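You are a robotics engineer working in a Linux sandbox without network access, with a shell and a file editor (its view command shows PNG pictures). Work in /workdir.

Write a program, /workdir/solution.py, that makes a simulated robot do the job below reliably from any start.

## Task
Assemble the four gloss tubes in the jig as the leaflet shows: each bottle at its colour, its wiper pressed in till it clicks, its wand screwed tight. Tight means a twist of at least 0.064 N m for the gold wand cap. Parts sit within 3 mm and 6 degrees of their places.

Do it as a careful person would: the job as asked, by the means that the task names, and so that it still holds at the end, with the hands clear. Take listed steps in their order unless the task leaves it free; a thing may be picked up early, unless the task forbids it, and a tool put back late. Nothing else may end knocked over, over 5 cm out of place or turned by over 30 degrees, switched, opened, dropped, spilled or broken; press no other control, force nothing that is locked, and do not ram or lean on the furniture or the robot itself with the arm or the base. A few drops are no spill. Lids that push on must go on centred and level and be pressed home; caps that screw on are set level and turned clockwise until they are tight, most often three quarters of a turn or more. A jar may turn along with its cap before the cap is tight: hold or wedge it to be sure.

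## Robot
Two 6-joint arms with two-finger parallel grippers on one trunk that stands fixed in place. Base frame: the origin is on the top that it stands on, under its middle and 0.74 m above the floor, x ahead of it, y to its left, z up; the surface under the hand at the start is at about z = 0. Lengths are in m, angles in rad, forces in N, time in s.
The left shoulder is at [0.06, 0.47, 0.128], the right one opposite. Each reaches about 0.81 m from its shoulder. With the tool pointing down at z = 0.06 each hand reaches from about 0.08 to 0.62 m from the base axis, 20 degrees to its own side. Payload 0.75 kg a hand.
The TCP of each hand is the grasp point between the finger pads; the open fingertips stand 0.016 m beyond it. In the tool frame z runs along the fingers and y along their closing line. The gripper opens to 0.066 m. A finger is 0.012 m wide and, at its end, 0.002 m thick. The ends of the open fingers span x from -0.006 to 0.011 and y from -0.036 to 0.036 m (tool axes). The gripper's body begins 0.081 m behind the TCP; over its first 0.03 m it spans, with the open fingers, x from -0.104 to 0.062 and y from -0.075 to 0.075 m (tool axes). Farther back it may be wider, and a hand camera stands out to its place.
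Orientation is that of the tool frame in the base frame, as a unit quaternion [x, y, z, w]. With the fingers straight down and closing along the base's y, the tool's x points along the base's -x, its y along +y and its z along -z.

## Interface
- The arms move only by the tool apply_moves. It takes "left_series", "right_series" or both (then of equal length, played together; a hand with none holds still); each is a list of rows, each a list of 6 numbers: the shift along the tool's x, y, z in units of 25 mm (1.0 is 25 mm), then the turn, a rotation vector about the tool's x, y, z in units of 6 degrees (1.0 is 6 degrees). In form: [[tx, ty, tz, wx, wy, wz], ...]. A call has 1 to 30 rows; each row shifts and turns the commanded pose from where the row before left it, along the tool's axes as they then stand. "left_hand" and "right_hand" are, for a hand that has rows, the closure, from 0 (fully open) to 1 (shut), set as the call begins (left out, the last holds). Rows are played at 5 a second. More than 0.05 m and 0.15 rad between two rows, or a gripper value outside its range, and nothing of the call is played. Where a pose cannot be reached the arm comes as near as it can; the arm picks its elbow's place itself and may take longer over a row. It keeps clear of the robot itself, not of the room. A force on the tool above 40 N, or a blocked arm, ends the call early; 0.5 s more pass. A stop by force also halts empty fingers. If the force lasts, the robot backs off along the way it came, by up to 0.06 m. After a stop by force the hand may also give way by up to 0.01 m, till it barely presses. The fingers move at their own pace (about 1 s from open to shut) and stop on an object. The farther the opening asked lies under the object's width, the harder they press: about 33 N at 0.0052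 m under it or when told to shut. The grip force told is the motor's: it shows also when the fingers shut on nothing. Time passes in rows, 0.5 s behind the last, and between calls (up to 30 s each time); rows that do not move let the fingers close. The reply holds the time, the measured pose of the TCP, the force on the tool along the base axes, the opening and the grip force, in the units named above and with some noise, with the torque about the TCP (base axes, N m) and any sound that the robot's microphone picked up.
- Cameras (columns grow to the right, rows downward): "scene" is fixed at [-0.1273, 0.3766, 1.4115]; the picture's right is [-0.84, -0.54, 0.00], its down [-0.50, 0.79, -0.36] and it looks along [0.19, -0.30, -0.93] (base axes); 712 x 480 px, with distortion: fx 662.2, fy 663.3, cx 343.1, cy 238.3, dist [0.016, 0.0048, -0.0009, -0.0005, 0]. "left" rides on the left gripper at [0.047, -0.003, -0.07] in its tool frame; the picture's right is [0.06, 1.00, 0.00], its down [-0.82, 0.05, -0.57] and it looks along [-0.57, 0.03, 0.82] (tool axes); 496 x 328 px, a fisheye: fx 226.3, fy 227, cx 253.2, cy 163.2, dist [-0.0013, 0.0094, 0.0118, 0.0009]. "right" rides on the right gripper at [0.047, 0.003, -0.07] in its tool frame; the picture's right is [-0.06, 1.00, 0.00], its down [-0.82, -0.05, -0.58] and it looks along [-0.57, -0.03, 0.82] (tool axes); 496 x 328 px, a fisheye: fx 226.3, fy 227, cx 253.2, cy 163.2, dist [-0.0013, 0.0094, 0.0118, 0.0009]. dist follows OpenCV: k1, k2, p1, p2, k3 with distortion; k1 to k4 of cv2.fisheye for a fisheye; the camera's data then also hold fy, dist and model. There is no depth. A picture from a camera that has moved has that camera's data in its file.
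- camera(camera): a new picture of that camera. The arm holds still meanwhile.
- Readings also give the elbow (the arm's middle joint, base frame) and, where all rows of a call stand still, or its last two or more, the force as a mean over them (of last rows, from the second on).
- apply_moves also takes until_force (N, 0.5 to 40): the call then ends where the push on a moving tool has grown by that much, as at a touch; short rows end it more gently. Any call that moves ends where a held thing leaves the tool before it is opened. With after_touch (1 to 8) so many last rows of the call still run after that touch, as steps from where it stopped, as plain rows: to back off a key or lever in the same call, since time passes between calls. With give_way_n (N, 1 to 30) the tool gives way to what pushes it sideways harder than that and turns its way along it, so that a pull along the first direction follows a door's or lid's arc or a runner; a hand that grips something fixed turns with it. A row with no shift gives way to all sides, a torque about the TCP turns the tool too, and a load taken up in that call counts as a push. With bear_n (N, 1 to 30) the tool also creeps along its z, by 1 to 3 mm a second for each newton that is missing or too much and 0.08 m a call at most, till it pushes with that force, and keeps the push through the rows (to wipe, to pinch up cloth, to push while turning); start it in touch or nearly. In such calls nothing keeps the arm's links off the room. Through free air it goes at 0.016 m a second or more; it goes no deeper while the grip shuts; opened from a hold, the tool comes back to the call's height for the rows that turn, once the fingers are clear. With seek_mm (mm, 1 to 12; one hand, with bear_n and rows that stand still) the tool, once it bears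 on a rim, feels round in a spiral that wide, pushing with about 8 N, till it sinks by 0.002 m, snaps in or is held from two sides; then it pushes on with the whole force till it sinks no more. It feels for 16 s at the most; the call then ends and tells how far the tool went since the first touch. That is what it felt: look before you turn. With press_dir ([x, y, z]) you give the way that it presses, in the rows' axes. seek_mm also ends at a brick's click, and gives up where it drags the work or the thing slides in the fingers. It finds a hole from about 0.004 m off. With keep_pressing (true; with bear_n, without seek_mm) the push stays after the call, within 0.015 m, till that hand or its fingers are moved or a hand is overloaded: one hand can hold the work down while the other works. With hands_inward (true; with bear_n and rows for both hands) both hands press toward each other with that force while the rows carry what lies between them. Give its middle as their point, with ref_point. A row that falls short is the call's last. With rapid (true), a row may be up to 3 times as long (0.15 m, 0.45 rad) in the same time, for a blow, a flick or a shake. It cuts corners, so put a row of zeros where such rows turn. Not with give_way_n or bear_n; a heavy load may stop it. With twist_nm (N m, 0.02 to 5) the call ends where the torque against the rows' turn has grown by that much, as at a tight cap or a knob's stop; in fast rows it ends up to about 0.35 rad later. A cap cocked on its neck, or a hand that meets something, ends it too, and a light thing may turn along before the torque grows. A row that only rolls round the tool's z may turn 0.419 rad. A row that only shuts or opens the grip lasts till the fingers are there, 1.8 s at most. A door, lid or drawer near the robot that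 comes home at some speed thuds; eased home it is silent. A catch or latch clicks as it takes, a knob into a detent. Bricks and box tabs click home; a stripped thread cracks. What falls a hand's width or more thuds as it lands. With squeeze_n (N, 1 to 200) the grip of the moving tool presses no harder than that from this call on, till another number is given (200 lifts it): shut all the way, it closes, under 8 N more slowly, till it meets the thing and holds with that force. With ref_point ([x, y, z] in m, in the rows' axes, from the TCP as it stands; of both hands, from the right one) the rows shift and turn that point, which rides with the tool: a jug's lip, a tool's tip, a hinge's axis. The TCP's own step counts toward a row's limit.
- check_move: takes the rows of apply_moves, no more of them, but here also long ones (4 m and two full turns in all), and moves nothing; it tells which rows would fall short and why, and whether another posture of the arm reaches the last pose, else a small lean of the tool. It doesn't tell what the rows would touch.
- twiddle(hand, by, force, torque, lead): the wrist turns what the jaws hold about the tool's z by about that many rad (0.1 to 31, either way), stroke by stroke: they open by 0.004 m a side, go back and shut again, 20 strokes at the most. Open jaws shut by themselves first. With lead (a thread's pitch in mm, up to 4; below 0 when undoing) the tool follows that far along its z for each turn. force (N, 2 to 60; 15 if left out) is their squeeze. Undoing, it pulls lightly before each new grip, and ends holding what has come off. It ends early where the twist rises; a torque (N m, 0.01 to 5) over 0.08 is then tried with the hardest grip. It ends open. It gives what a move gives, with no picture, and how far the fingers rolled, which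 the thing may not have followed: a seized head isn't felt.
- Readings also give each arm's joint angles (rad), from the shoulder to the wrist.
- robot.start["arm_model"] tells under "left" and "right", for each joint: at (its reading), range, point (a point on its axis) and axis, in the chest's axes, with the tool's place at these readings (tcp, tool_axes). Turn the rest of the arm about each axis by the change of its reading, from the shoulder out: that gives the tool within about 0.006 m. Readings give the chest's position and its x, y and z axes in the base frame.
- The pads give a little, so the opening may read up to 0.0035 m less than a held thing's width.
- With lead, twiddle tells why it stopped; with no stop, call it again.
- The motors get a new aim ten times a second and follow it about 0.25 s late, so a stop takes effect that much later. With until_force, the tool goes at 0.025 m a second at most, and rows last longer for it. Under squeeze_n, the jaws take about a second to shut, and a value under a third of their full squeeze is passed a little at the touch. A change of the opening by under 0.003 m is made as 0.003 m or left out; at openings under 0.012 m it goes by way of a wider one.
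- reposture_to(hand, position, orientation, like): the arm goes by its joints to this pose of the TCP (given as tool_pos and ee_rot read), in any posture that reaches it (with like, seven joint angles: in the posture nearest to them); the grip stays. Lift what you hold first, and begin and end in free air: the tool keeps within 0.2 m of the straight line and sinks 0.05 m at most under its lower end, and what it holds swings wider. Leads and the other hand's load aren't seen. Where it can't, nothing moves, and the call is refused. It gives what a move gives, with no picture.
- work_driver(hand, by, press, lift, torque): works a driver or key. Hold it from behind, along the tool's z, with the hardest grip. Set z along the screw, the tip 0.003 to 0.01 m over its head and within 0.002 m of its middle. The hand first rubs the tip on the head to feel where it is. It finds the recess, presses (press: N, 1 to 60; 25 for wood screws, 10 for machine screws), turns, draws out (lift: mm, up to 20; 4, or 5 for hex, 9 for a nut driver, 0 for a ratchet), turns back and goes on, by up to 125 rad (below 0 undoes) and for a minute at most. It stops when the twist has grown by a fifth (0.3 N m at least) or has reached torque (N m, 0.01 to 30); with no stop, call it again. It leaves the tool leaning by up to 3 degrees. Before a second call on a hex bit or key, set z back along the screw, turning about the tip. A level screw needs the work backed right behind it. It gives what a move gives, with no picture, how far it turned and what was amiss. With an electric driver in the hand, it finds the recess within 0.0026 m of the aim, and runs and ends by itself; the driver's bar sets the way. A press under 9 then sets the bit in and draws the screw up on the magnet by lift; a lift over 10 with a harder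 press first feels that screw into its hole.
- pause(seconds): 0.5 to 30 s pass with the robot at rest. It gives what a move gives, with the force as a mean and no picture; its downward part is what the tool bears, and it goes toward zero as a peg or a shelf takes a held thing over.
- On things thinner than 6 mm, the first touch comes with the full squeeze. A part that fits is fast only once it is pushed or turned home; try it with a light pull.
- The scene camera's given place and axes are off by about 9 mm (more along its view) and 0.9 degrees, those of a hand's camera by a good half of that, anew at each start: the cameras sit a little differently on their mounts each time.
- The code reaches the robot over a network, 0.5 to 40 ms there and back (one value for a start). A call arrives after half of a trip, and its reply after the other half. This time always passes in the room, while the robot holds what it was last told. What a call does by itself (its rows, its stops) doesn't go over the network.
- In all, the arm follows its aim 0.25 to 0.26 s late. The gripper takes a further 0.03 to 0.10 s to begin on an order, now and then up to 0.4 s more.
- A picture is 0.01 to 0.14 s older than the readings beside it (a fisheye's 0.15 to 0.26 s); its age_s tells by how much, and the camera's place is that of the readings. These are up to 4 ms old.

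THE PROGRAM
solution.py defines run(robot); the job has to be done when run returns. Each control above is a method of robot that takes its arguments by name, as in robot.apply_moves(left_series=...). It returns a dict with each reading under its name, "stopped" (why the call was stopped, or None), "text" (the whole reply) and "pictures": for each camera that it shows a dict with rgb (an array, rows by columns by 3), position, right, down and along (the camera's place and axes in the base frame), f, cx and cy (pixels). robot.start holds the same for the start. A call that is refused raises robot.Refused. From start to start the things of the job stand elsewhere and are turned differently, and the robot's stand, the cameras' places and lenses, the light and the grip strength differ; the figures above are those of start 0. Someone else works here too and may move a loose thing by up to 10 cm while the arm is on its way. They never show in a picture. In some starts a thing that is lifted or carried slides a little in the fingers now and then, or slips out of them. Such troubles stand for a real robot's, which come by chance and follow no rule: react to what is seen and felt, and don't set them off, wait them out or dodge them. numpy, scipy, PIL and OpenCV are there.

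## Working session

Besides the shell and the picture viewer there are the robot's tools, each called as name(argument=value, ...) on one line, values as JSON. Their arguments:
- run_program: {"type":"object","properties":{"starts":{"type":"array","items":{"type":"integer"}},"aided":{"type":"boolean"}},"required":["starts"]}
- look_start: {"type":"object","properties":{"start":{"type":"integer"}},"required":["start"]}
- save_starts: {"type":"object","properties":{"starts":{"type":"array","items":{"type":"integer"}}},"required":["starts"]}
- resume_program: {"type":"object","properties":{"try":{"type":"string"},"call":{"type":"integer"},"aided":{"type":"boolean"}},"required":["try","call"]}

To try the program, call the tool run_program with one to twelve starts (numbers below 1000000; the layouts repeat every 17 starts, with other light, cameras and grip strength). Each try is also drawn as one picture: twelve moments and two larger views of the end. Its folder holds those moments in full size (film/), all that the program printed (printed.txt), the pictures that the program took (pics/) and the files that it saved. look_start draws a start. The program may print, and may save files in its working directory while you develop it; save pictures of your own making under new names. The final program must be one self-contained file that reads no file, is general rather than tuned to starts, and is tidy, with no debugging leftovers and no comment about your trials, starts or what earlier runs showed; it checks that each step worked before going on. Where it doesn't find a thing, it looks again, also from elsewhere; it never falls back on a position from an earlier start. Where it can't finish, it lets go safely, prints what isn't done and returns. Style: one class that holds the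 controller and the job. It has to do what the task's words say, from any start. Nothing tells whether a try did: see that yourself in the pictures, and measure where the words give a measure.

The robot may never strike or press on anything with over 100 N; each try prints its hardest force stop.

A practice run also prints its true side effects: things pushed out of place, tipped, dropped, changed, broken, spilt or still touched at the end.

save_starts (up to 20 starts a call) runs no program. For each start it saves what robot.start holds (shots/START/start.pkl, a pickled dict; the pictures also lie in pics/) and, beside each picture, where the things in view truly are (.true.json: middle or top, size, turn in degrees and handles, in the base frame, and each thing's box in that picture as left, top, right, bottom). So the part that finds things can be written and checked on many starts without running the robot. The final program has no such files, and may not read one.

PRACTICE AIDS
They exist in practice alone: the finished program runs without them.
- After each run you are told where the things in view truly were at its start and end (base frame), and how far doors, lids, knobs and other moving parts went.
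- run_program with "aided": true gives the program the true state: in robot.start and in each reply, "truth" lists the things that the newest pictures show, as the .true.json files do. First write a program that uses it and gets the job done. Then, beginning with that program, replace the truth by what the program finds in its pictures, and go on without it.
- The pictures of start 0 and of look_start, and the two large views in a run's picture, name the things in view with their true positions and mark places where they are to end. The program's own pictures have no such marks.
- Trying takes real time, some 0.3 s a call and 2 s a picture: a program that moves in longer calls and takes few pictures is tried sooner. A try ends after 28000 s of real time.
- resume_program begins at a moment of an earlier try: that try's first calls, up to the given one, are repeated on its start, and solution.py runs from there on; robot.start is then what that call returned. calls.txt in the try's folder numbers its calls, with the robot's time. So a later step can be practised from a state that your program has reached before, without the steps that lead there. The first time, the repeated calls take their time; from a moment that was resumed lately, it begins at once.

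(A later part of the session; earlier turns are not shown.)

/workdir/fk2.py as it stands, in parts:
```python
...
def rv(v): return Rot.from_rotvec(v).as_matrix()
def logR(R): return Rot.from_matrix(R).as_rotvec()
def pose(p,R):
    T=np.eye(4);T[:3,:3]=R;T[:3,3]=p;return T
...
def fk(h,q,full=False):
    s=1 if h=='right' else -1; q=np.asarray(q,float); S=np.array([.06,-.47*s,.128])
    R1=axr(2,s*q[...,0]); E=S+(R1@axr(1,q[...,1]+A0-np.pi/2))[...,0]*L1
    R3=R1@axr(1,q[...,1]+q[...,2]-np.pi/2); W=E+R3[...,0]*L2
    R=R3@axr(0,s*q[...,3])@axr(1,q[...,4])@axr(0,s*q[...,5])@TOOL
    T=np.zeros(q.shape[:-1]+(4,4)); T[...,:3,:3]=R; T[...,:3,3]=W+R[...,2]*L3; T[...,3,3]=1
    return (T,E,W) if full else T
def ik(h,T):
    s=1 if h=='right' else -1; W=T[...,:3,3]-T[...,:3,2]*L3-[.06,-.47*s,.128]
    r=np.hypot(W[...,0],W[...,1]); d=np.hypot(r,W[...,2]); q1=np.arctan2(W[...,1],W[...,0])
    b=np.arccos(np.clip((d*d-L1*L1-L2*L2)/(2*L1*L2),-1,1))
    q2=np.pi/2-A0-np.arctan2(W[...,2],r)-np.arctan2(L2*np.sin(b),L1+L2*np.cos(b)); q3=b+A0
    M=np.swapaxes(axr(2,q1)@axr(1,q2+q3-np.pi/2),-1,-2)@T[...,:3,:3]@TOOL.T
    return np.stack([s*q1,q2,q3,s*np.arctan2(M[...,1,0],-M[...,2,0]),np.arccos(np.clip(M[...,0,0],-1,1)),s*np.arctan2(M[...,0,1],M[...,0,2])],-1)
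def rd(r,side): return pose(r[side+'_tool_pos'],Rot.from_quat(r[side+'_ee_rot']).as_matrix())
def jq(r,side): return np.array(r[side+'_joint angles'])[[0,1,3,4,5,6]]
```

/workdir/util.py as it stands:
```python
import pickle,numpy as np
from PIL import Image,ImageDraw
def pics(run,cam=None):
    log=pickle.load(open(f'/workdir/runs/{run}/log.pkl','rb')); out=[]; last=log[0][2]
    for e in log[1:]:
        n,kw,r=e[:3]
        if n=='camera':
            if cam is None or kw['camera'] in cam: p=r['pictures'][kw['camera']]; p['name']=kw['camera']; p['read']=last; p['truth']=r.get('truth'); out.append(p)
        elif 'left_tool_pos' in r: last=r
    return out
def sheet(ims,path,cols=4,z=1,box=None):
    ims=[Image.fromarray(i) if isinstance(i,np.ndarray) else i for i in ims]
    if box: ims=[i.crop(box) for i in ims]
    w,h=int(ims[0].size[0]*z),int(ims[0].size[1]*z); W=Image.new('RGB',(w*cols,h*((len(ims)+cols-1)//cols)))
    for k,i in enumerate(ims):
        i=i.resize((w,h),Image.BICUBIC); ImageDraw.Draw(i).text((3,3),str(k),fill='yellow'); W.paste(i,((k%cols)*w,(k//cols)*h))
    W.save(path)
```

```bash
cd /workdir; cat truth.py; python truth.py | head -150; cat jigfit.py; cat an1.py; cat fingerfit.py
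```

```text
import json,glob
def truth(s):
    seen={}
    for c in ['scene','left','right']:
        for t in json.load(open(f'/workdir/shots/{s}/pics/000_{c}.true.json'))['things']:
            seen[(t['name'],tuple(t['centre']))]=t
    return list(seen.values())
if __name__=='__main__':
    for s in range(17):
        print('---',s)
        T=truth(s)
        for key in ['jig','rack','tray','leaflet','bottle','wiper','wand cap']:
            l=[t for t in T if key in t['name']]
            if l: print('  ',key,' '.join(f"{t['name'][:2] if key=='bottle' else ''}({t['centre'][0]*1000:.0f},{t['centre'][1]*1000:.0f},{t['centre'][2]*1000:.0f} y{t.get('yaw',0):.0f} t{t.get('tilt',0)})" for t in l))
        print('  ',set(t['name'] for t in T if not any(k in t['name'] for k in ['jig','rack','tray','leaflet','bottle','wiper','wand cap'])))
--- 0
   jig (318,23,17 y-90 t0)
   rack (338,-248,34 y-90 t0)
   leaflet (584,20,133 y-87 t0)
   bottle pi(382,236,43 y-86 t0) re(236,378,37 y-124 t0) or(121,184,37 y-49 t0) pu(378,300,43 y-86 t0)
   wiper (232,-130,6 y-175 t0) (213,-211,6 y19 t0) (130,-359,6 y173 t0) (254,-297,6 y-138 t80)
   wand cap (453,38,11 y-47 t90) (254,-407,11 y-107 t90) (438,-170,11 y-150 t90) (448,-388,11 y-139 t90)
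   {'black air hose'}
--- 1
   jig (268,73,17 y-90 t0)
   rack (288,-198,34 y-90 t0)
   leaflet (518,72,133 y-90 t0)
   bottle pi(319,282,43 y-95 t0) re(160,344,37 y138 t0) or(131,113,37 y90 t0) pu(324,346,43 y-95 t0)
   wiper (187,-89,6 y-141 t0) (158,-194,6 y-57 t0) (199,-238,6 y-110 t0) (212,-334,6 y-154 t0)
   wand cap (374,-282,11 y-143 t90) (350,-35,11 y-14 t90) (407,-265,11 y67 t90) (377,-154,10 y129 t88)
   {'black air hose'}
--- 2
   jig (268,73,17 y-90 t0)
   rack (288,-198,34 y-90 t0)
   leaflet (557,52,133 y-95 t0)
   bottle pi(393,169,37 y-35 t0) re(257,358,43 y-95 t0) or(251,295,43 y-95 t0) pu(321,353,43 y-95 t0)
   wiper (83,-139,6 y-16 t0) (146,-232,6 y-161 t0) (115,-279,6 y179 t0) (187,-205,6 y-102 t0)
   wand cap (307,-344,11 y157 t90) (370,-164,10 y-78 t88) (223,-359,10 y-174 t88) (124,-81,10 y71 t88)
   {'black air hose'}
--- 3
   jig (268,73,17 y-90 t0)
   rack (288,-198,34 y-90 t0)
   leaflet (534,49,133 y-102 t0)
   bottle pi(383,367,37 y-17 t0) re(248,468,37 y-122 t0) or(256,291,43 y-85 t0) pu(314,360,43 y-85 t0)
   wiper (164,-44,6 y-7 t0) (146,-172,6 y100 t0) (152,-281,6 y-119 t0) (253,-276,14 y-90 t0)
   wand cap (404,89,12 y136 t91) (363,-292,12 y128 t91) (366,-360,11 y35 t90) (349,-131,56 y-136 t1)
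   {'black air hose'}
--- 4
   jig (268,73,17 y-90 t0)
   rack (288,-198,34 y-90 t0)
   leaflet (539,32,133 y-92 t0)
   bottle pi(354,208,37 y33 t0) re(181,391,37 y62 t0) or(123,296,37 y-2 t0) pu(326,357,43 y-88 t0)
   wiper (160,-66,6 y81 t0) (237,-200,14 y-176 t0) (151,-314,6 y133 t0) (154,-234,6 y-95 t0)
   wand cap (283,-95,11 y157 t90) (307,-365,10 y144 t89) (371,-161,11 y-13 t90) (380,-336,11 y-95 t90)
   {'black air hose'}
--- 5
   jig (218,23,17 y-90 t0)
   rack (214,-248,34 y-91 t0)
   leaflet (482,17,133 y-85 t0)
   bottle pi(331,189,37 y-1 t0) re(192,301,43 y-83 t0) or(199,238,43 y-83 t0) pu(255,309,43 y-83 t0)
   wiper (133,-107,6 y71 t0) (105,-231,6 y-34 t0) (108,-276,6 y-105 t0) (165,-301,14 y-167 t0)
   wand cap (372,-242,11 y112 t90) (294,96,11 y-30 t90) (100,-198,11 y46 t90) (368,-93,11 y30 t90)
   {'black air hose'}
--- 6
   jig (268,73,17 y-90 t0)
   rack (288,-198,34 y-90 t0)
   leaflet (524,62,133 y-99 t0)
   bottle pi(349,194,37 y-95 t0) re(256,344,43 y-90 t0) or(122,272,37 y74 t0) pu(320,344,43 y-90 t0) bo(288,312,8 y-90 t0)
   wiper (199,-134,6 y152 t0) (253,-172,14 y-90 t0) (234,-253,14 y-32 t0) (250,-289,14 y85 t0)
   wand cap (357,-347,10 y-25 t88) (268,-69,10 y171 t88) (355,110,11 y-30 t90) (284,-123,19 y37 t90)
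   set()
--- 7
   jig (318,23,17 y-90 t0)
   rack (338,-248,34 y-90 t0)
   leaflet (573,47,133 y-89 t0)
   bottle pi(395,222,43 y-73 t0) re(156,335,37 y28 t0) or(186,165,37 y-43 t0) pu(377,283,43 y-73 t0) bo(355,243,8 y-73 t0)
   wiper (140,-130,6 y-100 t0) (281,-204,14 y-171 t0) (165,-381,6 y-64 t0) (215,-284,6 y53 t0)
   wand cap (421,-313,11 y146 t90) (330,-386,11 y-66 t90) (415,-349,11 y138 t90) (378,-40,11 y144 t90)
   set()
--- 8
   jig (268,73,17 y-90 t0)
   rack (288,-198,34 y-90 t0)
   leaflet (538,87,133 y-85 t0)
   bottle pi(372,205,37 y-28 t0) re(243,342,43 y-79 t0) or(255,279,43 y-79 t0) pu(306,354,43 y-79 t0) bo(281,316,8 y-79 t0)
   wiper (153,-50,6 y-153 t0) (124,-318,6 y58 t0) (154,-242,6 y-12 t0) (216,-276,6 y87 t80)
   wand cap (405,-131,11 y-120 t90) (319,-313,11 y89 t90) (379,115,10 y17 t88) (418,-53,10 y-82 t88)
   set()
--- 9
   jig (168,73,17 y-90 t0)
   bottle pi(220,280,43 y-90 t0) re(-38,302,37 y1 t0) or(53,178,37 y-14 t0) pu(220,344,43 y-90 t0)
   wiper (182,-149,14 y81 t0) (87,-291,6 y141 t0) (119,-333,6 y-160 t0) (19,-282,6 y-144 t0)
   wand cap (163,-257,19 y144 t90) (284,-312,11 y-129 t90) (294,-100,11 y-28 t90) (317,-194,11 y74 t90)
   {'black hose plug', 'blue air hose'}
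--- 10
   jig (318,23,17 y-90 t0)
   rack (338,-248,34 y-90 t0)
   leaflet (588,63,133 y-90 t0)
   bottle pi(445,148,37 y-85 t0) re(306,294,43 y-90 t0) or(306,230,43 y-90 t0) pu(370,294,43 y-90 t0) bo(338,262,8 y-90 t0)
   wiper (235,-181,6 y16 t0) (191,-357,6 y-24 t0) (210,-225,6 y-49 t0) (205,-320,6 y56 t0)
   wand cap (341,-142,11 y-33 t90) (445,-219,10 y177 t88) (463,-304,11 y79 t90) (427,-111,10 y100 t88)
   set()
--- 11
   jig (168,73,17 y-90 t0)
   rack (188,-198,34 y-90 t0)
   leaflet (431,89,133 y-85 t0)
   bottle pi(223,282,43 y-87 t0) re(-56,320,37 y-115 t0) or(69,208,37 y131 t0) pu(219,346,43 y-87 t0)
   wiper (70,-51,6 y44 t0) (153,-172,14 y-90 t0) (68,-185,6 y71 t0) (64,-294,6 y-155 t0)
   wand cap (111,175,10 y47 t88) (340,-247,11 y28 t90) (87,-110,10 y-12 t88) (214,-352,10 y-4 t88)
   {'black air hose'}
--- 12
   jig (268,23,17 y-90 t0)
   rack (288,-248,34 y-90 t0)
   leaflet (527,3,133 y-105 t0)
   bottle pi(347,118,37 y178 t0) re(256,294,43 y-90 t0) or(145,72,37 y76 t0) pu(320,294,43 y-90 t0) bo(288,262,8 y-90 t0)
   wiper (278,-201,14 y88 t0) (236,-258,14 y34 t0) (180,-279,6 y-133 t0) (264,-338,14 y77 t0)
   wand cap (274,-116,11 y99 t90) (356,-314,11 y-6 t90) (352,-379,10 y18 t88) (182,-161,10 y-128 t88)
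   set()
--- 13
   jig (218,23,17 y-90 t0)
   rack (238,-248,34 y-90 t0)
   leaflet (483,42,133 y-91 t0)
   bottle pi(308,246,43 y-54 t0) re(10,299,37 y-157 t0) or(70,191,37 y-175 t0) pu(271,298,43 y-54 t0) bo(264,253,8 y-54 t0)
   wiper (41,-155,6 y-134 t0) (123,-278,6 y-175 t0) (80,-325,6 y-18 t0) (143,-330,6 y175 t0)
   wand cap (308,-265,10 y99 t88) (281,-26,10 y-118 t88) (288,-409,11 y-88 t90) (193,-119,11 y101 t90)
   set()
--- 14
   jig (218,73,17 y-90 t0)
   rack (238,-198,34 y-90 t0)
   leaflet (496,55,133 y-85 t0)
   bottle pi(331,205,37 y47 t0) re(195,358,43 y-92 t0) or(193,294,43 y-92 t0) pu(259,356,43 y-92 t0) bo(226,325,8 y-92 t0)
   wiper (190,-184,14 y-54 t0) (130,-330,6 y-61 t0)
   wand cap (322,-155,10 y-117 t88) (381,-209,11 y-108 t90) (306,3,10 y-100 t88) (249,-134,18 y-90 t88)
   {'black air hose'}
--- 15
   jig (218,23,17 y-90 t0)
   rack (238,-248,34 y-90 t0)
   leaflet (494,37,133 y-87 t0)
   bottle pi(319,192,37 y-113 t0) re(183,297,43 y-83 t0) or(191,234,43 y-83 t0) pu(247,305,43 y-83 t0) bo(219,269,8 y-83 t0)
   wiper (146,-174,6 y-155 t0) (208,-205,14 y-134 t0) (111,-216,6 y-161 t0) (85,-349,6 y-102 t0)
   wand cap (304,50,10 y83 t88) (248,-164,18 y72 t88) (232,-352,11 y-129 t90) (311,-336,11 y150 t90)
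   set()
--- 16
   jig (268,73,17 y-90 t0)
   rack (288,-198,34 y-90 t0)
   leaflet (528,48,133 y-89 t0)
   bottle pi(364,163,37 y87 t0) re(159,359,37 y19 t0) or(119,154,37 y-103 t0) pu(322,348,43 y-93 t0)
   wiper (260,-145,14 y-109 t0) (123,-289,6 y-116 t0) (182,-215,6 y-85 t0) (167,-274,6 y77 t0)
   wand cap (228,-115,15 y169 t95) (270,-70,10 y173 t88) (360,74,10 y-113 t88) (297,-320,19 y-167 t90)
   {'black air hose'}
import numpy as np, cv2, pickle
from cam import *
def seg(a,b,n):
    a=np.array(a,float);b=np.array(b,float); t=(np.arange(n)+.5)/n*.86+.07
    return a+t[:,None]*(b-a), np.tile((b-a)/np.linalg.norm(b-a),(n,1))
def rectpts(cx,cy,hx,hy,z,nx,ny):
    c=[[cx-hx,cy-hy,z],[cx+hx,cy-hy,z],[cx+hx,cy+hy,z],[cx-hx,cy+hy,z]]
    S=[seg(c[i],c[(i+1)%4],[nx,ny][i%2]) for i in range(4)]
    return np.vstack([s[0] for s in S]),np.vstack([s[1] for s in S]),np.concatenate([np.full(len(s[0]),i) for i,s in enumerate(S)])
YS=[-.087,-.029,.029,.087]
def model(g=(-.021,.007,.017,.008,.014)):
    P=[rectpts(0,0,.033,.12,.034,10,30)]+[rectpts(g[0],y,g[1],g[2],.034,3,7) for y in YS]+[rectpts(g[3],y,g[4],g[4],.034,5,5) for y in YS]
    return np.vstack([p[0] for p in P]),np.vstack([p[1] for p in P]),np.concatenate([p[2]+(0 if i==0 else 4 if i<5 else 8) for i,p in enumerate(P)])
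def samp(im,uv): 
    uv=uv.astype('f4'); return cv2.remap(im,uv[...,0],uv[...,1],cv2.INTER_LINEAR,borderMode=cv2.BORDER_CONSTANT,borderValue=0)
def prep(p):
    im=cv2.GaussianBlur(p['rgb'].astype('f4'),(0,0),.7)
    dark=(im.max(2)<.42*np.median(im[:110,100:400].max(2))+10).astype('u1'); dark=cv2.morphologyEx(dark,cv2.MORPH_OPEN,np.ones((5,5)))
    n,l=cv2.connectedComponents(dark); keep=np.unique(l[-1]); m=np.isin(l,keep[keep>0])
    return im,(cv2.dilate(m.astype('u1'),np.ones((5,5)))==0).astype('f4')
def measure(p,im,ok,T,P,D,R):
    u=proj(p,T,P); t=proj(p,T,P+D*1e-3)-u; t/=np.linalg.norm(t,axis=1)[:,None]; n=t[:,::-1]*[1,-1]
    s=np.arange(-R-1,R+1.01,.5); G=u[:,None]+s[None,:,None]*n[:,None]
    c=sum(samp(im,G+k*t[:,None]) for k in(-1,0,1))/3; v=samp(ok,G)
    g=np.linalg.norm(c[:,2:]-c[:,:-2],axis=2); s=s[1:-1]
    i=np.argmax(g[:,1:-1]*np.exp(-.5*(s[1:-1]/R)**2),1)+1; k=np.arange(len(i)); a,b,c_=g[k,i-1],g[k,i],g[k,i+1]
    good=(b>=a)&(b>=c_)&(b>8)&(v.min(1)>.99)
    d=s[i]+.25*(a-c_)/np.minimum(a-2*b+c_,-1e-6)
    return u+n*d[:,None],n,good
def move(T,v): return pose(T[:3,3]+v[:3],rv(v[3:])@T[:3,:3])
def coarse(p,im,ok,T,J):
    f=im/(im.sum(2,keepdims=True)+30)*3
    lab=cv2.GaussianBlur(np.clip((np.maximum(f[...,0],f[...,2])-f[...,1])*4,0,1),(0,0),1)*ok
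    grn=np.clip((f[...,1]-f[...,0])*4,0,1)*ok; gry=(1-lab-grn).clip(0,1)*ok
    L=J+np.array([[-.021+a,y+b,.034] for y in YS for a in(-.004,.004) for b in(-.012,0,.012)])
    Gy=J+np.array([[a,y,.034] for y in(-.113,-.058,0,.058,.113) for a in(-.028,-.018,0,.014,.028)])
    Gn=J+np.array([[.045,y,.034] for y in np.linspace(-.11,.11,8)])
    best=(-1e9,None); rng=np.random.default_rng(0); c=np.zeros(6); sd=np.r_[[.006]*3,[.05]*3]
    for it in range(6):
        V=c+rng.normal(size=(400,6))*sd; sc=[]
        for v in V:
            Tv=move(T,v); sc.append(samp(lab,proj(p,Tv,L)[None]).sum()+samp(gry,proj(p,Tv,Gy)[None]).sum()*.6+samp(grn,proj(p,Tv,Gn)[None]).sum()*.5-.3*np.sum((v/np.r_[[.01]*3,[.06]*3])**2))
        E=V[np.argsort(sc)[-20:]]; c=E.mean(0); sd=E.std(0)+sd*.15
    return move(T,c)
def fit(p,J,T=None,g=None):
    im,ok=prep(p); P,D,K=model() if g is None else model(g); P=P+J
    if T is None: T=coarse(p,im,ok,campose(p),J)
    for R in(5,4,3,2,2,1.5):
        m,n,good=measure(p,im,ok,T,P,D,R); good&=(K<8)|(K==11)
        for it in range(4):
            r0=((proj(p,T,P)-m)*n).sum(1); Jm=np.array([(((proj(p,move(T,e*1e-5),P)-m)*n).sum(1)-r0)/1e-5 for e in np.eye(6)]).T
            w=good/(1+(r0/(R*.25))**2); H=Jm.T@(Jm*w[:,None])+np.diag([1e3]*3+[30]*3); T=move(T,-np.linalg.solve(H,Jm.T@(w*r0)))
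    m,n,good=measure(p,im,ok,T,P,D,2.5); r=((proj(p,T,P)-m)*n).sum(1)
    sc=np.linalg.norm(proj(p,T,P+np.cross(D,[0,0,1])*1e-3)-proj(p,T,P),axis=1)
    sg=((proj(p,T,P+np.cross(D,[0,0,1])*1e-3)-proj(p,T,P))*n).sum(1)
    return T,H,r,good,K,-r/sg
if __name__=='__main__':
    np.set_printoptions(precision=2,suppress=True,linewidth=200)
    out=[];RES=[]
    for s,J in((3,[.268,.073,0]),(7,[.318,.023,0])):
        log=pickle.load(open(f'runs/003_start{s}/log.pkl','rb')); last=None
        for i,(nm,kw,r,C) in enumerate(log):
            if nm=='apply_moves': last=r
            if nm!='camera' or kw['camera']=='scene' or (s==7 and i>101): continue
            h=kw['camera']; p=r['pictures'][h]; T,H,res,good,K,mm=fit(p,np.array(J)); T0=campose(p)
            sd=np.sqrt(np.diag(np.linalg.inv(H)))*.4; inl=(good&(np.abs(res)<.7)&(K<8)).sum()
            out.append((s,h,T,H,inl,T0,jq(last,h),rd(last,h),C[h]))
            if inl>70: RES.append((K[good],mm[good]))
            if s==3: print(s,h,inl,(T[:3,3]-T0[:3,3])*1e3,np.degrees(logR(T[:3,:3]@T0[:3,:3].T)),'sd',(sd[:3].max()*1e3).round(2),np.degrees(sd[3:].max()).round(2))
    K=np.concatenate([r[0] for r in RES]);mm=np.concatenate([r[1] for r in RES])
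    print([(k,np.median(mm[K==k]).round(2).item(),(np.median(np.abs(mm[K==k]-np.median(mm[K==k])))).round(2).item()) for k in range(12)])
    pickle.dump(out,open('calib.pkl','wb'))
import pickle,numpy as np
from cam import *
from scipy.optimize import least_squares
np.set_printoptions(precision=2,suppress=True,linewidth=220)
out=pickle.load(open('calib.pkl','rb'))
def gtorque(A,q):
    T,P,Ax=A.fk(q,True)
    ms=[(.79,(P[1]+2*P[2])/3,1),(.32,P[2]*.5+P[3]*.5,2),(.41,P[3]*.3+P[4]*.7,3),(.12,P[5]*.6+P[4]*.4,4),(.6,(T@[-.02,0,-.10,1])[:3],5)]
    return np.array([sum(Ax[j]@np.cross(c-P[j],[0,0,-9.81*m]) for m,c,k in ms if k>=j) for j in range(6)])
for s in(3,7):
  st=pickle.load(open(f'shots/{s}/start.pkl','rb'))
  for h in('left','right'):
    A=Arm(st,h); D=[o for o in out if o[0]==s and o[1]==h and o[4]>80]
    M=np.linalg.inv(D[0][7])@D[0][5]
    G=[gtorque(A,d[6]) for d in D]; E=[A.ik(d[8],d[6])-d[6] for d in D]
    def res(x,mode,raw=False):
        r=[]
        for d,g,e in zip(D,G,E):
            dq=x[:6].copy()
            if 'g' in mode: dq+=x[12:18]*g
            if 'b' in mode: dq+=x[18:24]*np.tanh(g/np.array([.05,.2,.2,.03,.03,.02]))
            Tt=A.fk(d[6]+dq)@np.linalg.inv(A.fk(d[6]))@d[5]@pose(x[6:9],rv(x[9:12]))
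            if 'B' in mode: Tt=pose(x[24:27],rv(x[27:30]))@Tt
            if 't' in mode: Tt=Tt@np.linalg.inv(M)@pose(x[30:33],rv(x[33:36]))@M
            v=np.r_[Tt[:3,3]-d[2][:3,3],logR(Tt[:3,:3]@d[2][:3,:3].T)]
            L=np.linalg.cholesky(d[3]).T
            if raw:
                pt=(np.linalg.inv(M)@[0,0,0.04,1]); r.append(np.r_[((Tt-d[2])@pt)[:3]*1e3,np.degrees(v[3:])])
            else: r.append(L@v/3)
        if raw: return np.array(r)
        sd=np.r_[[.06]*6,[.005]*3,[.012]*3,[.05]*6,[.02]*6,[.005]*3,[.02]*3,[.005]*3,[.05]*3]
        return np.r_[np.concatenate(r),x/sd]
    for mode in('','g','gb','gB','gbB'):
        so=least_squares(res,np.zeros(36),args=(mode,),loss='soft_l1',x_scale=.01); x=so.x; R=res(x,mode,True)
        print(s,h,len(D),mode,'cost %.0f'%so.cost,'rms',np.sqrt((R**2).mean(0)),'med',np.median(np.abs(R),0))
        if mode in('g','gbB'): print('     off',np.degrees(x[:6]),'cam',x[6:9]*1e3,np.degrees(x[9:12]),'comp',np.degrees(x[12:18]),'bl',np.degrees(x[18:24]),'base',x[24:27]*1e3,np.degrees(x[27:30]))
print(np.array(G).min(0),np.array(G).max(0))
from util import *
from cam import *
import cv2
from jigfit import samp
from scipy.optimize import least_squares
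np.set_printoptions(precision=2,suppress=True,linewidth=200)
M0={'left':pose([.0475,-.0029,-.0703],rv([-.48971,-.46059,1.45974])),'right':pose([.0475,.0029,-.0703],rv([-.46884,-.4975,1.57463]))}
P=pics('004_start3',('left','right'))
V=[]
for p in P[17:31]: V.append((p,p['read'][p['name']+'_grip_width'],(3,p['name'])))
for s in range(17):
    st=pickle.load(open(f'shots/{s}/start.pkl','rb'))
    for h in('left','right'): V.append((st['pictures'][h],st[h+'_grip_width'],(s,h)))
keys=sorted(set(v[2] for v in V))
def segs(g):
    g=g*1e-3; zt=.016
    return [([g[0],g[1],zt],[g[2],g[3],zt],5),([g[2],g[3],zt],[g[4],g[5],-.04],16),([g[6],g[7],zt],[g[8],g[9],-.012],12)]
def pts(g,w):
    Ps=[];Ds=[]
    for sg in(-1,1):
        for k,(a,b,n) in enumerate(segs(g)):
            a=np.array(a);b=np.array(b); t=np.linspace(.2,.8,n) if k==0 else np.linspace(.06,.95,n)
            Ps.append((a+t[:,None]*(b-a)+[0,w/2,0])*[1,sg,1]); Ds.append(np.tile((b-a)/np.linalg.norm(b-a)*[1,sg,1]*(sg if k<2 else -sg),(n,1)))
    return np.vstack(Ps),np.vstack(Ds)
def cam(h,v): return pose(M0[h][:3,3]+v[:3]*1e-3,rv(np.radians(v[3:]))@M0[h][:3,:3])
def meas(p,T,X,D,R):
    im=p.setdefault('g',cv2.GaussianBlur(p['rgb'].astype('f4').mean(2),(0,0),.7))
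    u=proj(p,T,X); t=proj(p,T,X+D*1e-3)-u; t/=np.linalg.norm(t,axis=1)[:,None]; n=t[:,::-1]*[1,-1]
    s=np.arange(-R-1,R+1.01,.25); G=u[:,None]+s[None,:,None]*n[:,None]
    c=sum(samp(im,G+k*t[:,None]) for k in(-1,0,1))/3
    g=(np.sqrt(c[:,4:]+5)-np.sqrt(c[:,:-4]+5))*SG; s=s[2:-2]
    i=np.argmax(g,1); k=np.arange(len(i)); g2=(c[:,4:]-c[:,:-4])*SG
    w=np.clip(g2-.5*g2[k,i][:,None],0,None)*(np.abs(s[None]-s[i][:,None])<2); d=(w*s).sum(1)/(w.sum(1)+1e-9)
    return u+n*d[:,None],n,(g2[k,i]>5)&(i>0)&(i<len(s)-1)&(u[:,1]<322)
SG=-1
if __name__=='__main__':
    z=lambda a:np.array(a)/3+[90,100]-.5
    # initial guess from clicked corners
    cl=[(17,[(257,69),(264,125),(697,92),(684,147)]),(19,[(340,71),(345,125),(617,86),(605,142)]),(21,[(431,74),(432,130),(524,79),(518,138)])]
    def f(x):
        r=[]
        for i,uv in cl:
            w=P[i]['read']['left_grip_width']/2; T=cam('left',np.r_[x[:3],0,0,0]); X=np.array([[9,-w*1e3-x[3],16],[x[4],-w*1e3-x[3],16],[9,w*1e3+x[3],16],[x[4],w*1e3+x[3],16]])*1e-3
            r.append((proj(P[i],T,X)-z(uv)).ravel())
        return np.concatenate(r)
    s=least_squares(f,np.zeros(5)); print(s.x,np.abs(s.fun).max()); c0=np.r_[s.x[:3],0,0,0]; T=cam('left',c0)
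    def ed(x,cl,z0,a):
        r=[]
        for i,sg,uv in cl:
            w=P[i]['read']['left_grip_width']/2; L=(np.array(a)+np.linspace(0,1.4,600)[:,None]*(np.array([x[0],x[1],z0])-a))*1e-3+[0,w,0]
            r.append(np.linalg.norm(proj(P[i],T,L*[1,sg,1])-z(uv),axis=1).min())
        return r
    s1=least_squares(ed,[-18,6],args=([(17,-1,(123,610)),(17,1,(795,630)),(19,-1,(215,650)),(19,1,(697,660)),(21,-1,(345,620)),(21,1,(583,650))],-40,[s.x[4],s.x[3],16]),diff_step=.01); print(s1.x,s1.fun)
    s2=least_squares(ed,[14,14],args=([(17,-1,(0,165)),(17,1,(960,217)),(19,-1,(0,213)),(19,1,(925,280)),(21,-1,(103,238)),(21,1,(851,271)),(22,-1,(180,246)),(22,1,(770,268))],-12,[9,s.x[3]+1,16]),diff_step=.01); print(s2.x,s2.fun)
    g=np.r_[9,s.x[3],s.x[4],s.x[3],s1.x,9,s.x[3]+1,s2.x]
    C={k:np.zeros(6) for k in keys}
    def score(p,T,X,D):
        im=p.setdefault('b',np.sqrt(cv2.GaussianBlur(p['rgb'].astype('f4').mean(2),(0,0),1.5)+5))
        u=proj(p,T,X); t=proj(p,T,X+D*1e-3)-u; t/=np.linalg.norm(t,axis=1)[:,None]; n=t[:,::-1]*[1,-1]
        return np.clip(SG*(samp(im,(u+2*n)[None])-samp(im,(u-2*n)[None])),-2,2).sum()
    X,D=pts(g,.066); sc=score(P[17],cam('left',c0),X,D); print(sc)
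    if sc<0: SG=1
    rng=np.random.default_rng(0)
    for k in keys:
        p,w,_=[v for v in V if v[2]==k][0]; X,D=pts(g,w); c=np.zeros(3); sd=np.ones(3)*4
        for it in range(5):
            S=c+rng.normal(size=(300 if it==0 else 100,3))*sd; E=S[np.argsort([score(p,cam(k[1],np.r_[v,0,0,0]),X,D) for v in S])[-8:]]; c=E.mean(0); sd=E.std(0)+.2*sd
        C[k][:3]=c
    for R in(4,3,2,2):
        Ms=[meas(p,cam(k[1],C[k]),*pts(g,w),R) if w>.005 else None for p,w,k in V]
        def res(x):
            r=[]
            for (p,w,k),m in zip(V,Ms):
                if m is None: continue
                i=keys.index(k); r.append(((proj(p,cam(k[1],x[10+6*i:16+6*i]),pts(x[:10],w)[0])-m[0])*m[1]).sum(1)*m[2]/.4)
            return np.concatenate(r+[(x[10:].reshape(-1,6)/[3,3,3,.35,.35,.35]).ravel(),[(x[0]-x[6])/.1,(x[1]-x[3])/.1]])
        so=least_squares(res,np.r_[g,np.concatenate([C[k] for k in keys])],loss='soft_l1',max_nfev=8); g=so.x[:10]
        for i,k in enumerate(keys): C[k]=so.x[10+6*i:16+6*i]
        print(R,g,np.median(np.abs(so.fun))*.4,SG)
    A=np.array([C[k] for k in keys]); print(A.mean(0),A.std(0),np.abs(A).max(0))
    for k in keys:
        if k[0] in(3,7): print(k,C[k])
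    pickle.dump((g,C),open('finger.pkl','wb'))
```

View /workdir/start0/pics/000_scene.png

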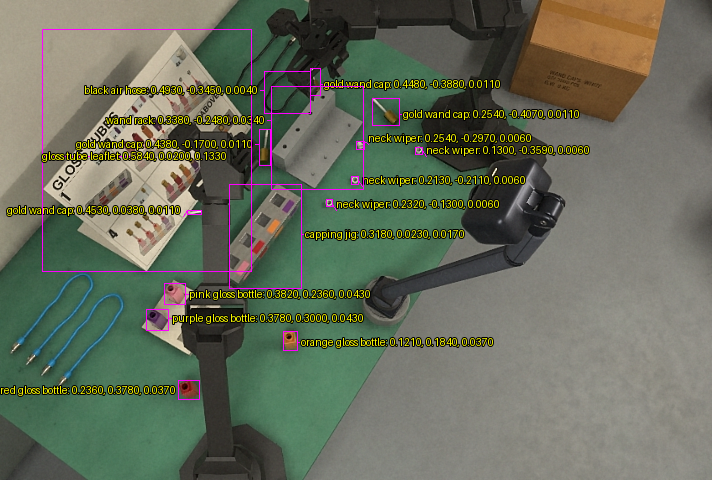

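```bash
cd /workdir; ls viz runs runs/004_start3; cat e3.py; head -c 2500 shots/3/pics/000_scene.true.json
```

```text
runs:
002_start3
003_start3
003_start7
004_start3
005_start1
005_start4
005_start8
006_start1
006_start8

runs/004_start3:
calls.txt
film
film.png
log.pkl
pics
printed.txt
solution.py

viz:
a.png
b.png
h0.png
hl.png
s0.png
sc3.png
sc7.png
scenes0.png
scenes1.png
scenes2.png
def run(robot):
    x=X(robot); h='right'
    x.goj('left',tool([.25,.33,.22],-30))
    x.goj(h,tool([.17,-.15,.12],30))
    w=[.146,-.172,.006]
    for yaw,tilt,dist,up in((60,0,.125,15),(60,20,.125,15),(60,-25,.125,15),(60,-45,.125,10),(100,-45,.125,10),(100,0,.13,15),(100,0,.2,15)):
        T=aim(w,dist,yaw,tilt,up); print(T[:3,3],ik(h,T)); x.goj(h,T); x.pic(h)
    x.goj(h,tool([.25,-.16,.16],30))
    w=[.349,-.131,.08]
    for yaw,tilt,dist,up in((20,0,.13,15),(20,-40,.13,15)):
        T=aim(w,dist,yaw,tilt,up); print(T[:3,3],ik(h,T)); x.goj(h,T); x.pic(h)
    x.goj(h,tool([.3,-.33,.16],30))
    w=[.366,-.36,.011]
    for yaw,tilt,dist,up in((90,0,.14,15),(90,15,.15,15),(130,15,.15,15),(130,0,.14,15)):
        T=aim(w,dist,yaw,tilt,up); print(T[:3,3],ik(h,T)); x.goj(h,tool([.35,-.38,.13],yaw),T); x.pic(h)
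    x.goj(h,tool([.35,-.38,.15],130))
    h='left'
    w=[.248,.468,.06]
    x.goj(h,tool([.27,.46,.16],-60))
    for yaw,tilt,dist,up in((-90,0,.14,15),(-90,20,.13,15),(-90,-30,.13,10),(-120,-40,.13,10)):
        T=aim(w,dist,yaw,tilt,up); print(T[:3,3],ik(h,T)); x.goj(h,T); x.pic(h)
    x.goj(h,tool([.27,.46,.16],-60))
    # fingers against the mat
    for h,T in(('left',tool([.2,.2,.12],-80,25)),('right',tool([.17,-.12,.10],80,25))):
        x.goj(h,T); x.pic(h)
        for c in(.2,.4,.6,.8,1,0): x.go(h,T,hold=5,grip=c); x.pic(h)
    x.goj('left',tool([.22,.10,.14],0))
    for k,(yaw,c) in enumerate(((0,0),(-45,0),(-90,0),(-90,1),(-135,1),(-180,1),(-180,0))):
        if k==0: x.goj('right',tool([.2,-.08,.17],90,-45))
        x.goj('left',tool([.22,.10,.14],yaw),hold=3,grip=c); x.pic('right'); x.pic('scene')
    x.save()
{"time_s": 0.0, "things": [{"name": "capping jig", "centre": [0.268, 0.073, 0.017], "size": [0.24, 0.066, 0.034], "yaw": -90.0, "tilt": 0, "foot_top_z": [0.0, 0.034], "box": [231, 244, 373, 313]}, {"name": "pink gloss bottle", "centre": [0.383, 0.367, 0.037], "size": [0.024, 0.024, 0.073], "yaw": -17.0, "tilt": 0, "foot_top_z": [0.0, 0.073], "box": [201, 190, 215, 225]}, {"name": "red gloss bottle", "centre": [0.248, 0.468, 0.037], "size": [0.024, 0.024, 0.073], "yaw": -122.0, "tilt": 0, "foot_top_z": [0.0, 0.073], "box": [108, 202, 129, 242]}, {"name": "orange gloss bottle", "centre": [0.256, 0.291, 0.043], "size": [0.024, 0.024, 0.073], "yaw": -85.0, "tilt": 0, "foot_top_z": [0.006, 0.079], "box": [183, 232, 193, 254]}, {"name": "purple gloss bottle", "centre": [0.314, 0.36, 0.043], "size": [0.024, 0.024, 0.073], "yaw": -85.0, "tilt": 0, "foot_top_z": [0.006, 0.079], "box": [176, 213, 183, 233]}, {"name": "neck wiper", "centre": [0.164, -0.044, 0.006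], "size": [0.016, 0.016, 0.012], "yaw": -7.0, "tilt": 0, "foot_top_z": [0.0, 0.013], "box": [325, 326, 336, 338]}, {"name": "gold wand cap", "centre": [0.404, 0.089, 0.012], "size": [0.022, 0.022, 0.087], "yaw": 136.0, "tilt": 91, "foot_top_z": [0.0, 0.024], "box": [311, 239, 349, 259]}, {"name": "neck wiper", "centre": [0.146, -0.172, 0.006], "size": [0.016, 0.016, 0.012], "yaw": 100.0, "tilt": 0, "foot_top_z": [0.0, 0.013], "box": [398, 357, 410, 371]}, {"name": "gold wand cap", "centre": [0.363, -0.292, 0.012], "size": [0.022, 0.022, 0.087], "yaw": 128.0, "tilt": 91, "foot_top_z": [-0.003, 0.026], "box": [535, 316, 543, 327]}, {"name": "neck wiper", "centre": [0.152, -0.281, 0.006], "size": [0.016, 0.016, 0.012], "yaw": -119.0, "tilt": 0, "foot_top_z": [0.0, 0.013], "box": [476, 380, 488, 394]}, {"name": "gold wand cap", "centre": [0.366, -0.36, 0.011], "size": [0.022, 0.022, 0.087], "yaw": 35.0, "tilt": 90, "foot_top_z": [-0.003, 0.025], "box": [548, 315, 606, 330]}, {"name": "neck wiper", "centre": [0.253, -0.276, 0.014], "size": [0.016, 0.016, 0.012], "yaw": -90.0, "tilt": 0, "foot_top_z": [0.008, 0.021], "box": [495, 336, 506, 349]}, {"name": "gold wand cap", "centre": [0.349, -0.131, 0.056], "size": [0.022, 0.022, 0.087], "yaw": -136.0, "tilt": 1, "foot_top_z": [0.013, 0.1], "box": [427, 239, 443, 263]}, {"name": "wand rack", "centre": [0.288, -0.198, 0.034], "size": [0.21, 0.115, 0.068], "yaw": -90.0, "tilt": 0, "foot_top_z": [0.0, 0.068], "box": [379, 255, 540, 365]}, {"name": "gloss tube leaflet",
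```

```bash
cd /workdir; cat > an2.py <<'E'
import pickle,numpy as np
from fk2 import *
np.set_printoptions(precision=1,suppress=True,linewidth=220)
def load(h,q):
    T,E,W=fk(h,q,True); S=np.array([.06,.47 if h=='left' else -.47,.128]); s=1 if h=='right' else -1
    u=np.array([np.cos(s*q[0]),np.sin(s*q[0]),0]); G=T[:3,3]-.1*T[:3,2]
    ms=[(.79,(S+2*E)/3),(.73,E*.35+W*.65),(.72,G)]
    return np.array([0,sum(m*(c-S)@u for m,c in ms),sum(m*(c-E)@u for m,c in ms[1:]),0,.72*(G-W)@u,0])*9.81
for run in('003_start3','003_start7','004_start3','006_start1','006_start8'):
  log=pickle.load(open(f'runs/{run}/log.pkl','rb'))
  for h in('left','right'):
    D=[];qp=jq(log[0][2],h);cp=qp
    for nm,kw,r,C in log[1:]:
        if nm!='apply_moves' or h+'_series' not in kw: continue
        q=jq(r,h); c=ik(h,C[h])
        if not r['stopped'] and 'out of reach' not in r['text']: D.append((c-q,c-cp,load(h,q),q-qp))
        qp=q;cp=c
    if len(D)<15: continue
    e,dc,g,dq=[np.array(x) for x in zip(*D)]; out=[]
    for j in range(6):
        m=(np.abs(dq[:,j])>(.03 if run<'005' else .001))&(np.abs(e[:,j])<.06); s=np.sign(dq[m,j])
        if m.sum()<5: continue
        A=np.c_[np.ones(m.sum()),s,g[m,j],g[m,j]*s]; x=np.linalg.solve(A.T@A+1e-2*np.eye(4),A.T@e[m,j]); res=e[m,j]-A@x
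        out.append(f'j{j} n{m.sum()} {x*1e3} sd {res.std()*1e3:.1f}')
    print(run,h,'g',g.min(0)[[1,2,4]],g.max(0)[[1,2,4]]); print('   '+'\n   '.join(out))
E
python an2.py
```

```text
003_start3 left g [ 2.4  3.2 -0.3] [7.9 3.6 0.3]
   j0 n27 [-2.8  0.8  0.   0. ] sd 4.5
   j1 n25 [ 3.9 12.2 -1.7  0. ] sd 5.2
   j2 n24 [ 28.1 -16.5  -7.    5.9] sd 6.1
   j3 n22 [4.8 0.3 0.  0. ] sd 3.2
   j4 n26 [ -4.8   0.2 -13.6  15. ] sd 3.9
   j5 n27 [-0.1  4.3  0.   0. ] sd 4.5
003_start3 right g [ 1.6  3.2 -0.2] [8.5 3.7 0.2]
   j0 n7 [ 7.7 11.3  0.   0. ] sd 17.6
   j1 n5 [44.6 52.1 -7.1 -4.7] sd 5.0
   j2 n6 [-55.7  56.5  16.2 -13.5] sd 17.3
   j4 n10 [  -2.    -5.5 -184.4  121. ] sd 17.7
   j5 n9 [11.8 -3.7  0.   0. ] sd 16.7
003_start7 left g [ 2.2  3.3 -0.2] [8.2 3.7 0.4]
   j0 n25 [ 8.2 -2.5  0.   0. ] sd 7.1
   j1 n19 [30.8  4.   0.2  1.4] sd 11.5
   j2 n12 [ 57.7  61.  -26.8 -15.1] sd 17.1
   j3 n24 [ 4.4 -0.5  0.   0. ] sd 6.0
   j4 n23 [ 16.7   2.  -63.1   7. ] sd 14.5
   j5 n26 [ 7.6 -0.7  0.   0. ] sd 11.3
003_start7 right g [ 2.3  2.8 -0.3] [8.5 3.7 0.4]
   j0 n8 [ 0.6 -2.   0.   0. ] sd 5.6
   j1 n9 [-124.1  -91.6   18.6   12.4] sd 11.1
   j3 n7 [2.5 5.6 0.  0. ] sd 18.4
   j4 n7 [ 17.2 -13.7   5.   -5. ] sd 15.3
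   j5 n8 [-1.  -4.2  0.   0. ] sd 6.0
004_start3 left g [ 1.6  2.4 -0.4] [ 5.6  3.5 -0. ]
   j0 n8 [7.9 4.6 0.  0. ] sd 7.2
   j1 n8 [-22.   13.9   4.8  -3.2] sd 4.4
   j2 n7 [14.3 -5.2 -3.8  3.4] sd 2.3
   j3 n6 [-5.   2.9  0.   0. ] sd 4.0
   j4 n8 [-4.5  0.5 -5.7 -7.2] sd 2.6
   j5 n13 [10.8  7.2  0.   0. ] sd 5.8
004_start3 right g [ 2.1  2.2 -0.3] [6.4 3.6 0.4]
   j0 n17 [0.7 3.1 0.  0. ] sd 4.1
   j1 n16 [ 0.6  7.4 -2.5  1. ] sd 8.8
   j2 n17 [ 18.8 -14.2  -6.1   6.6] sd 7.7
   j3 n11 [-0.6  8.3  0.   0. ] sd 9.9
   j4 n17 [ 2.8  3.9  8.9 25.9] sd 5.2
   j5 n17 [3.8 6.1 0.  0. ] sd 10.2
006_start1 left g [ 7.2  3.5 -0. ] [7.5 3.5 0. ]
   j0 n41 [0.2 2.1 0.  0. ] sd 1.4
   j1 n24 [11.8 39.4 -2.4 -3.1] sd 4.1
   j2 n43 [10.5  8.  -3.6 -1.3] sd 4.6
   j3 n34 [-0.2  2.8  0.   0. ] sd 2.5
   j4 n44 [ 2.3  2.3 38.3  9.3] sd 3.1
   j5 n40 [2.8 1.7 0.  0. ] sd 2.1
006_start1 right g [ 1.8  3.1 -0. ] [2.  3.4 0. ]
   j0 n38 [0.3 1.5 0.  0. ] sd 2.5
   j1 n34 [ 39.1  30.5 -21.3 -10. ] sd 4.0
   j2 n44 [ 10.9 -14.1  -4.    5.8] sd 2.5
   j3 n39 [6.4 2.4 0.  0. ] sd 2.6
   j4 n43 [4.2 2.4 4.7 9.5] sd 2.3
   j5 n42 [-1.2  1.3  0.   0. ] sd 3.6
006_start8 left g [ 7.2  3.5 -0. ] [7.5 3.5 0. ]
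   j0 n42 [-1.1  2.   0.   0. ] sd 1.5
   j1 n28 [20.4 53.5 -4.7 -4.8] sd 5.1
   j2 n40 [10.8 15.8 -2.  -4.1] sd 6.2
   j3 n37 [4.4 2.7 0.  0. ] sd 2.5
   j4 n44 [ -2.9   0.   -7.1 -31.7] sd 4.0
   j5 n39 [0.3 3.  0.  0. ] sd 2.6
006_start8 right g [ 1.8  3.1 -0. ] [2.  3.4 0. ]
   j0 n47 [-2.7  0.7  0.   0. ] sd 2.4
   j1 n35 [ 38.3  34.7 -19.2 -12.5] sd 3.0
   j2 n41 [ -4.9 -12.9   0.9   5.7] sd 2.3
   j3 n34 [3.3 2.9 0.  0. ] sd 2.1
   j4 n46 [  2.8   1.9 -22.1  -6.5] sd 3.1
   j5 n44 [-4.3 -0.3  0.   0. ] sd 3.4
```

```bash
cd /workdir; cat > an3.py <<'E'
import pickle,numpy as np
from fk2 import *
from scipy.optimize import least_squares
np.set_printoptions(precision=1,suppress=True,linewidth=220)
exec(open('an2.py').read().split('for run in')[0].split('np.set_printoptions')[1].split('\n',1)[1])
for run,h in(('003_start3','left'),('004_start3','right'),('004_start3','left'),('003_start7','left')):
    log=pickle.load(open(f'runs/{run}/log.pkl','rb'))
    D=[];qp=jq(log[0][2],h);C0=rd(log[0][2],h)
    for nm,kw,r,C in log[1:]:
        if nm!='apply_moves' or h+'_series' not in kw: continue
        if r['stopped'] or 'out of reach' in r['text']: break
        q=jq(r,h); D.append((C[h],q,load(h,q),q-qp)); qp=q
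    C,q,g,dq=[np.array(x) for x in zip(*D)]
    print(run,h,len(D),log[0][2][h+'_ee_rot'],logR(C0[:3,:3]@np.diag([-1,1,-1.]))*1e3)
    def res(x,pr=False):
        B=pose(C0[:3,3]+x[:3],rv(x[3:])@C0[:3,:3])@np.linalg.inv(C0); e=ik(h,B@C)-q; R=[]
        for j in range(6):
            m=np.abs(dq[:,j])>.03; s=np.sign(dq[m,j])
            A=np.c_[s,g[m,j],g[m,j]*s]; k=np.linalg.solve(A.T@A+1e-1*np.eye(3),A.T@e[m,j]); R.append(e[m,j]-A@k)
            if pr: print('   ',j,k*1e3,'sd %.1f'%(R[-1].std()*1e3), 'mean %.1f'%(R[-1].mean()*1e3))
        return np.r_[np.concatenate(R)/.003,x/.02]
    res(np.zeros(6),True); s=least_squares(res,np.zeros(6),x_scale=.01,loss='soft_l1'); print(' fit',s.x*1e3); res(s.x,True)
log=pickle.load(open(f'runs/004_start3/log.pkl','rb')); print(log[1][2]['text'])
E
python an3.py
```

```text
003_start3 left 28 [0.0, 1.0, 0.004, -0.003] [8. 6. 0.]
    0 [0.7 0.  0. ] sd 4.5 mean -2.8
    1 [ 8.7 -1.2  0.5] sd 5.3 mean 0.0
    2 [-5.2  1.3  2.5] sd 6.2 mean 0.0
    3 [0.3 0.  0. ] sd 3.2 mean 4.8
    4 [ -0.4 -13.9  28.9] sd 4.3 mean -3.2
    5 [4.3 0.  0. ] sd 4.5 mean -0.1
 fit [-1.4  1.   6.6 -7.4 -8.1 -2.5]
    0 [1.4 0.  0. ] sd 4.3 mean 0.1
    1 [15.4 -3.3 -0.2] sd 5.3 mean -0.2
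    2 [-6.   0.9  2.5] sd 6.4 mean 0.1
    3 [1. 0. 0.] sd 3.3 mean 0.4
    4 [ 0.5 -7.2 12.6] sd 3.7 mean 0.2
    5 [4.5 0.  0. ] sd 4.2 mean 0.9
004_start3 right 5 [0.0, 1.0, -0.004, -0.004] [-8.  8.  0.]
    0 [2.1 0.  0. ] sd 2.1 mean -0.3
    1 [ 0.5 -1.4  3.2] sd 0.1 mean -0.0
    2 [2.  0.7 1.4] sd 5.1 mean 0.0
    3 [13.2  0.   0. ] sd 15.6 mean -2.6
    4 [ 3.4 -1.2 11. ] sd 2.3 mean -0.9
    5 [9.8 0.  0. ] sd 11.8 mean 7.9
 fit [-1.2 -4.5  4.4  3.3 -6.7  1.7]
    0 [3.4 0.  0. ] sd 0.4 mean 0.0
    1 [16.3 -5.5  0.8] sd 2.7 mean -0.6
    2 [ 7.1  6.  -1.2] sd 4.9 mean 0.2
    3 [3.3 0.  0. ] sd 0.5 mean 0.4
    4 [ 0.2 -1.1  8.1] sd 2.6 mean -0.6
    5 [2.6 0.  0. ] sd 2.6 mean 0.5
004_start3 left 22 [0.0, 1.0, 0.004, -0.003] [8. 6. 0.]
    0 [4.6 0.  0. ] sd 7.2 mean 7.9
    1 [-1.2 -5.4  5.2] sd 6.1 mean -0.9
    2 [-6.7  0.7  3.6] sd 2.7 mean 0.1
    3 [4.4 0.  0. ] sd 4.2 mean -4.4
    4 [4.2 6.1 5. ] sd 3.0 mean -1.0
    5 [3. 0. 0.] sd 7.0 mean 9.2
 fit [ 2.4  0.8  5.1 -9.8 -1.4 -0.6]
    0 [5.2 0.  0. ] sd 2.8 mean -0.1
    1 [ 5.9 -3.2  1.3] sd 3.6 mean -0.1
    2 [-0.6 -2.2  1.5] sd 3.0 mean 0.0
    3 [2.4 0.  0. ] sd 1.3 mean 0.7
    4 [ 2.1 -6.2 -6.3] sd 3.0 mean 0.3
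    5 [5.6 0.  0. ] sd 3.6 mean 0.4
003_start7 left 1 [0.0, 1.0, 0.004, -0.004] [8. 8. 0.]
    0 [0.9 0.  0. ] sd 0.0 mean 0.1
    1 [0. 0. 0.] sd nan mean nan
    2 [0.5 1.9 1.9] sd 0.0 mean 0.1
    3 [0. 0. 0.] sd nan mean nan
    4 [ 8.7 -0.   0. ] sd 0.0 mean -0.9
    5 [-0.9  0.   0. ] sd 0.0 mean -0.1
 fit [ 0.7 -1.   1.5  0.4  0.3  0.3]
    0 [0.8 0.  0. ] sd 0.0 mean 0.1
    1 [0. 0. 0.] sd nan mean nan
    2 [0.1 0.2 0.2] sd 0.0 mean 0.0
    3 [0. 0. 0.] sd nan mean nan
    4 [ 1.2 -0.   0. ] sd 0.0 mean -0.1
    5 [-0.7  0.   0. ] sd 0.0 mean -0.1
t: 2.0
left_tool_pos: [0.2527, 0.3307, 0.2199]
left_ee_rot: [0.26, 0.966, 0.0, -0.003]
left_ft_force: [4.0, -2.8, 2.9]
left_moment: [0.12, 0.11, 0.02]
left_grip_width: 0.0659
left_gripper_force: 0.1
left_joint angles: [0.623, -0.396, 0.0, 1.995, 0.003, 1.55, 0.098]
left_elbow: [0.0109, 0.506, 0.428]
right_tool_pos: [0.323, -0.1441, 0.2231]
right_ee_rot: [0.0, 1.0, -0.004, -0.004]
right_ft_force: [-1.1, -1.1, 0.3]
right_moment: [-0.02, -0.05, -0.03]
right_grip_width: 0.0659
right_gripper_force: 0.1
right_joint angles: [0.892, 0.213, 0.0, 1.309, 0.002, 1.632, 0.89]
right_elbow: [0.1371, -0.3751, 0.4089]
left joints allow a turn about the tool's z of: [3.142, -2.967]
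chest position: [-0.0, 0.0, 0.128]
chest axes: [[1.0, 0.0, 0.0], [0.0, 1.0, 0.0], [0.0, 0.0, 1.0]]
numpy/_core/_methods.py:222: RuntimeWarning: Degrees of freedom <= 0 for slice
  ret = _var(a, axis=axis, dtype=dtype, out=out, ddof=ddof,
numpy/_core/_methods.py:180: RuntimeWarning: invalid value encountered in divide
  arrmean = um.true_divide(arrmean, div, out=arrmean,
numpy/_core/_methods.py:214: RuntimeWarning: invalid value encountered in scalar divide
  ret = ret.dtype.type(ret / rcount)
/workdir/an3.py:20: RuntimeWarning: Mean of empty slice.
  if pr: print('   ',j,k*1e3,'sd %.1f'%(R[-1].std()*1e3), 'mean %.1f'%(R[-1].mean()*1e3))
numpy/_core/_methods.py:144: RuntimeWarning: invalid value encountered in scalar divide
  ret = ret.dtype.type(ret / rcount)
```

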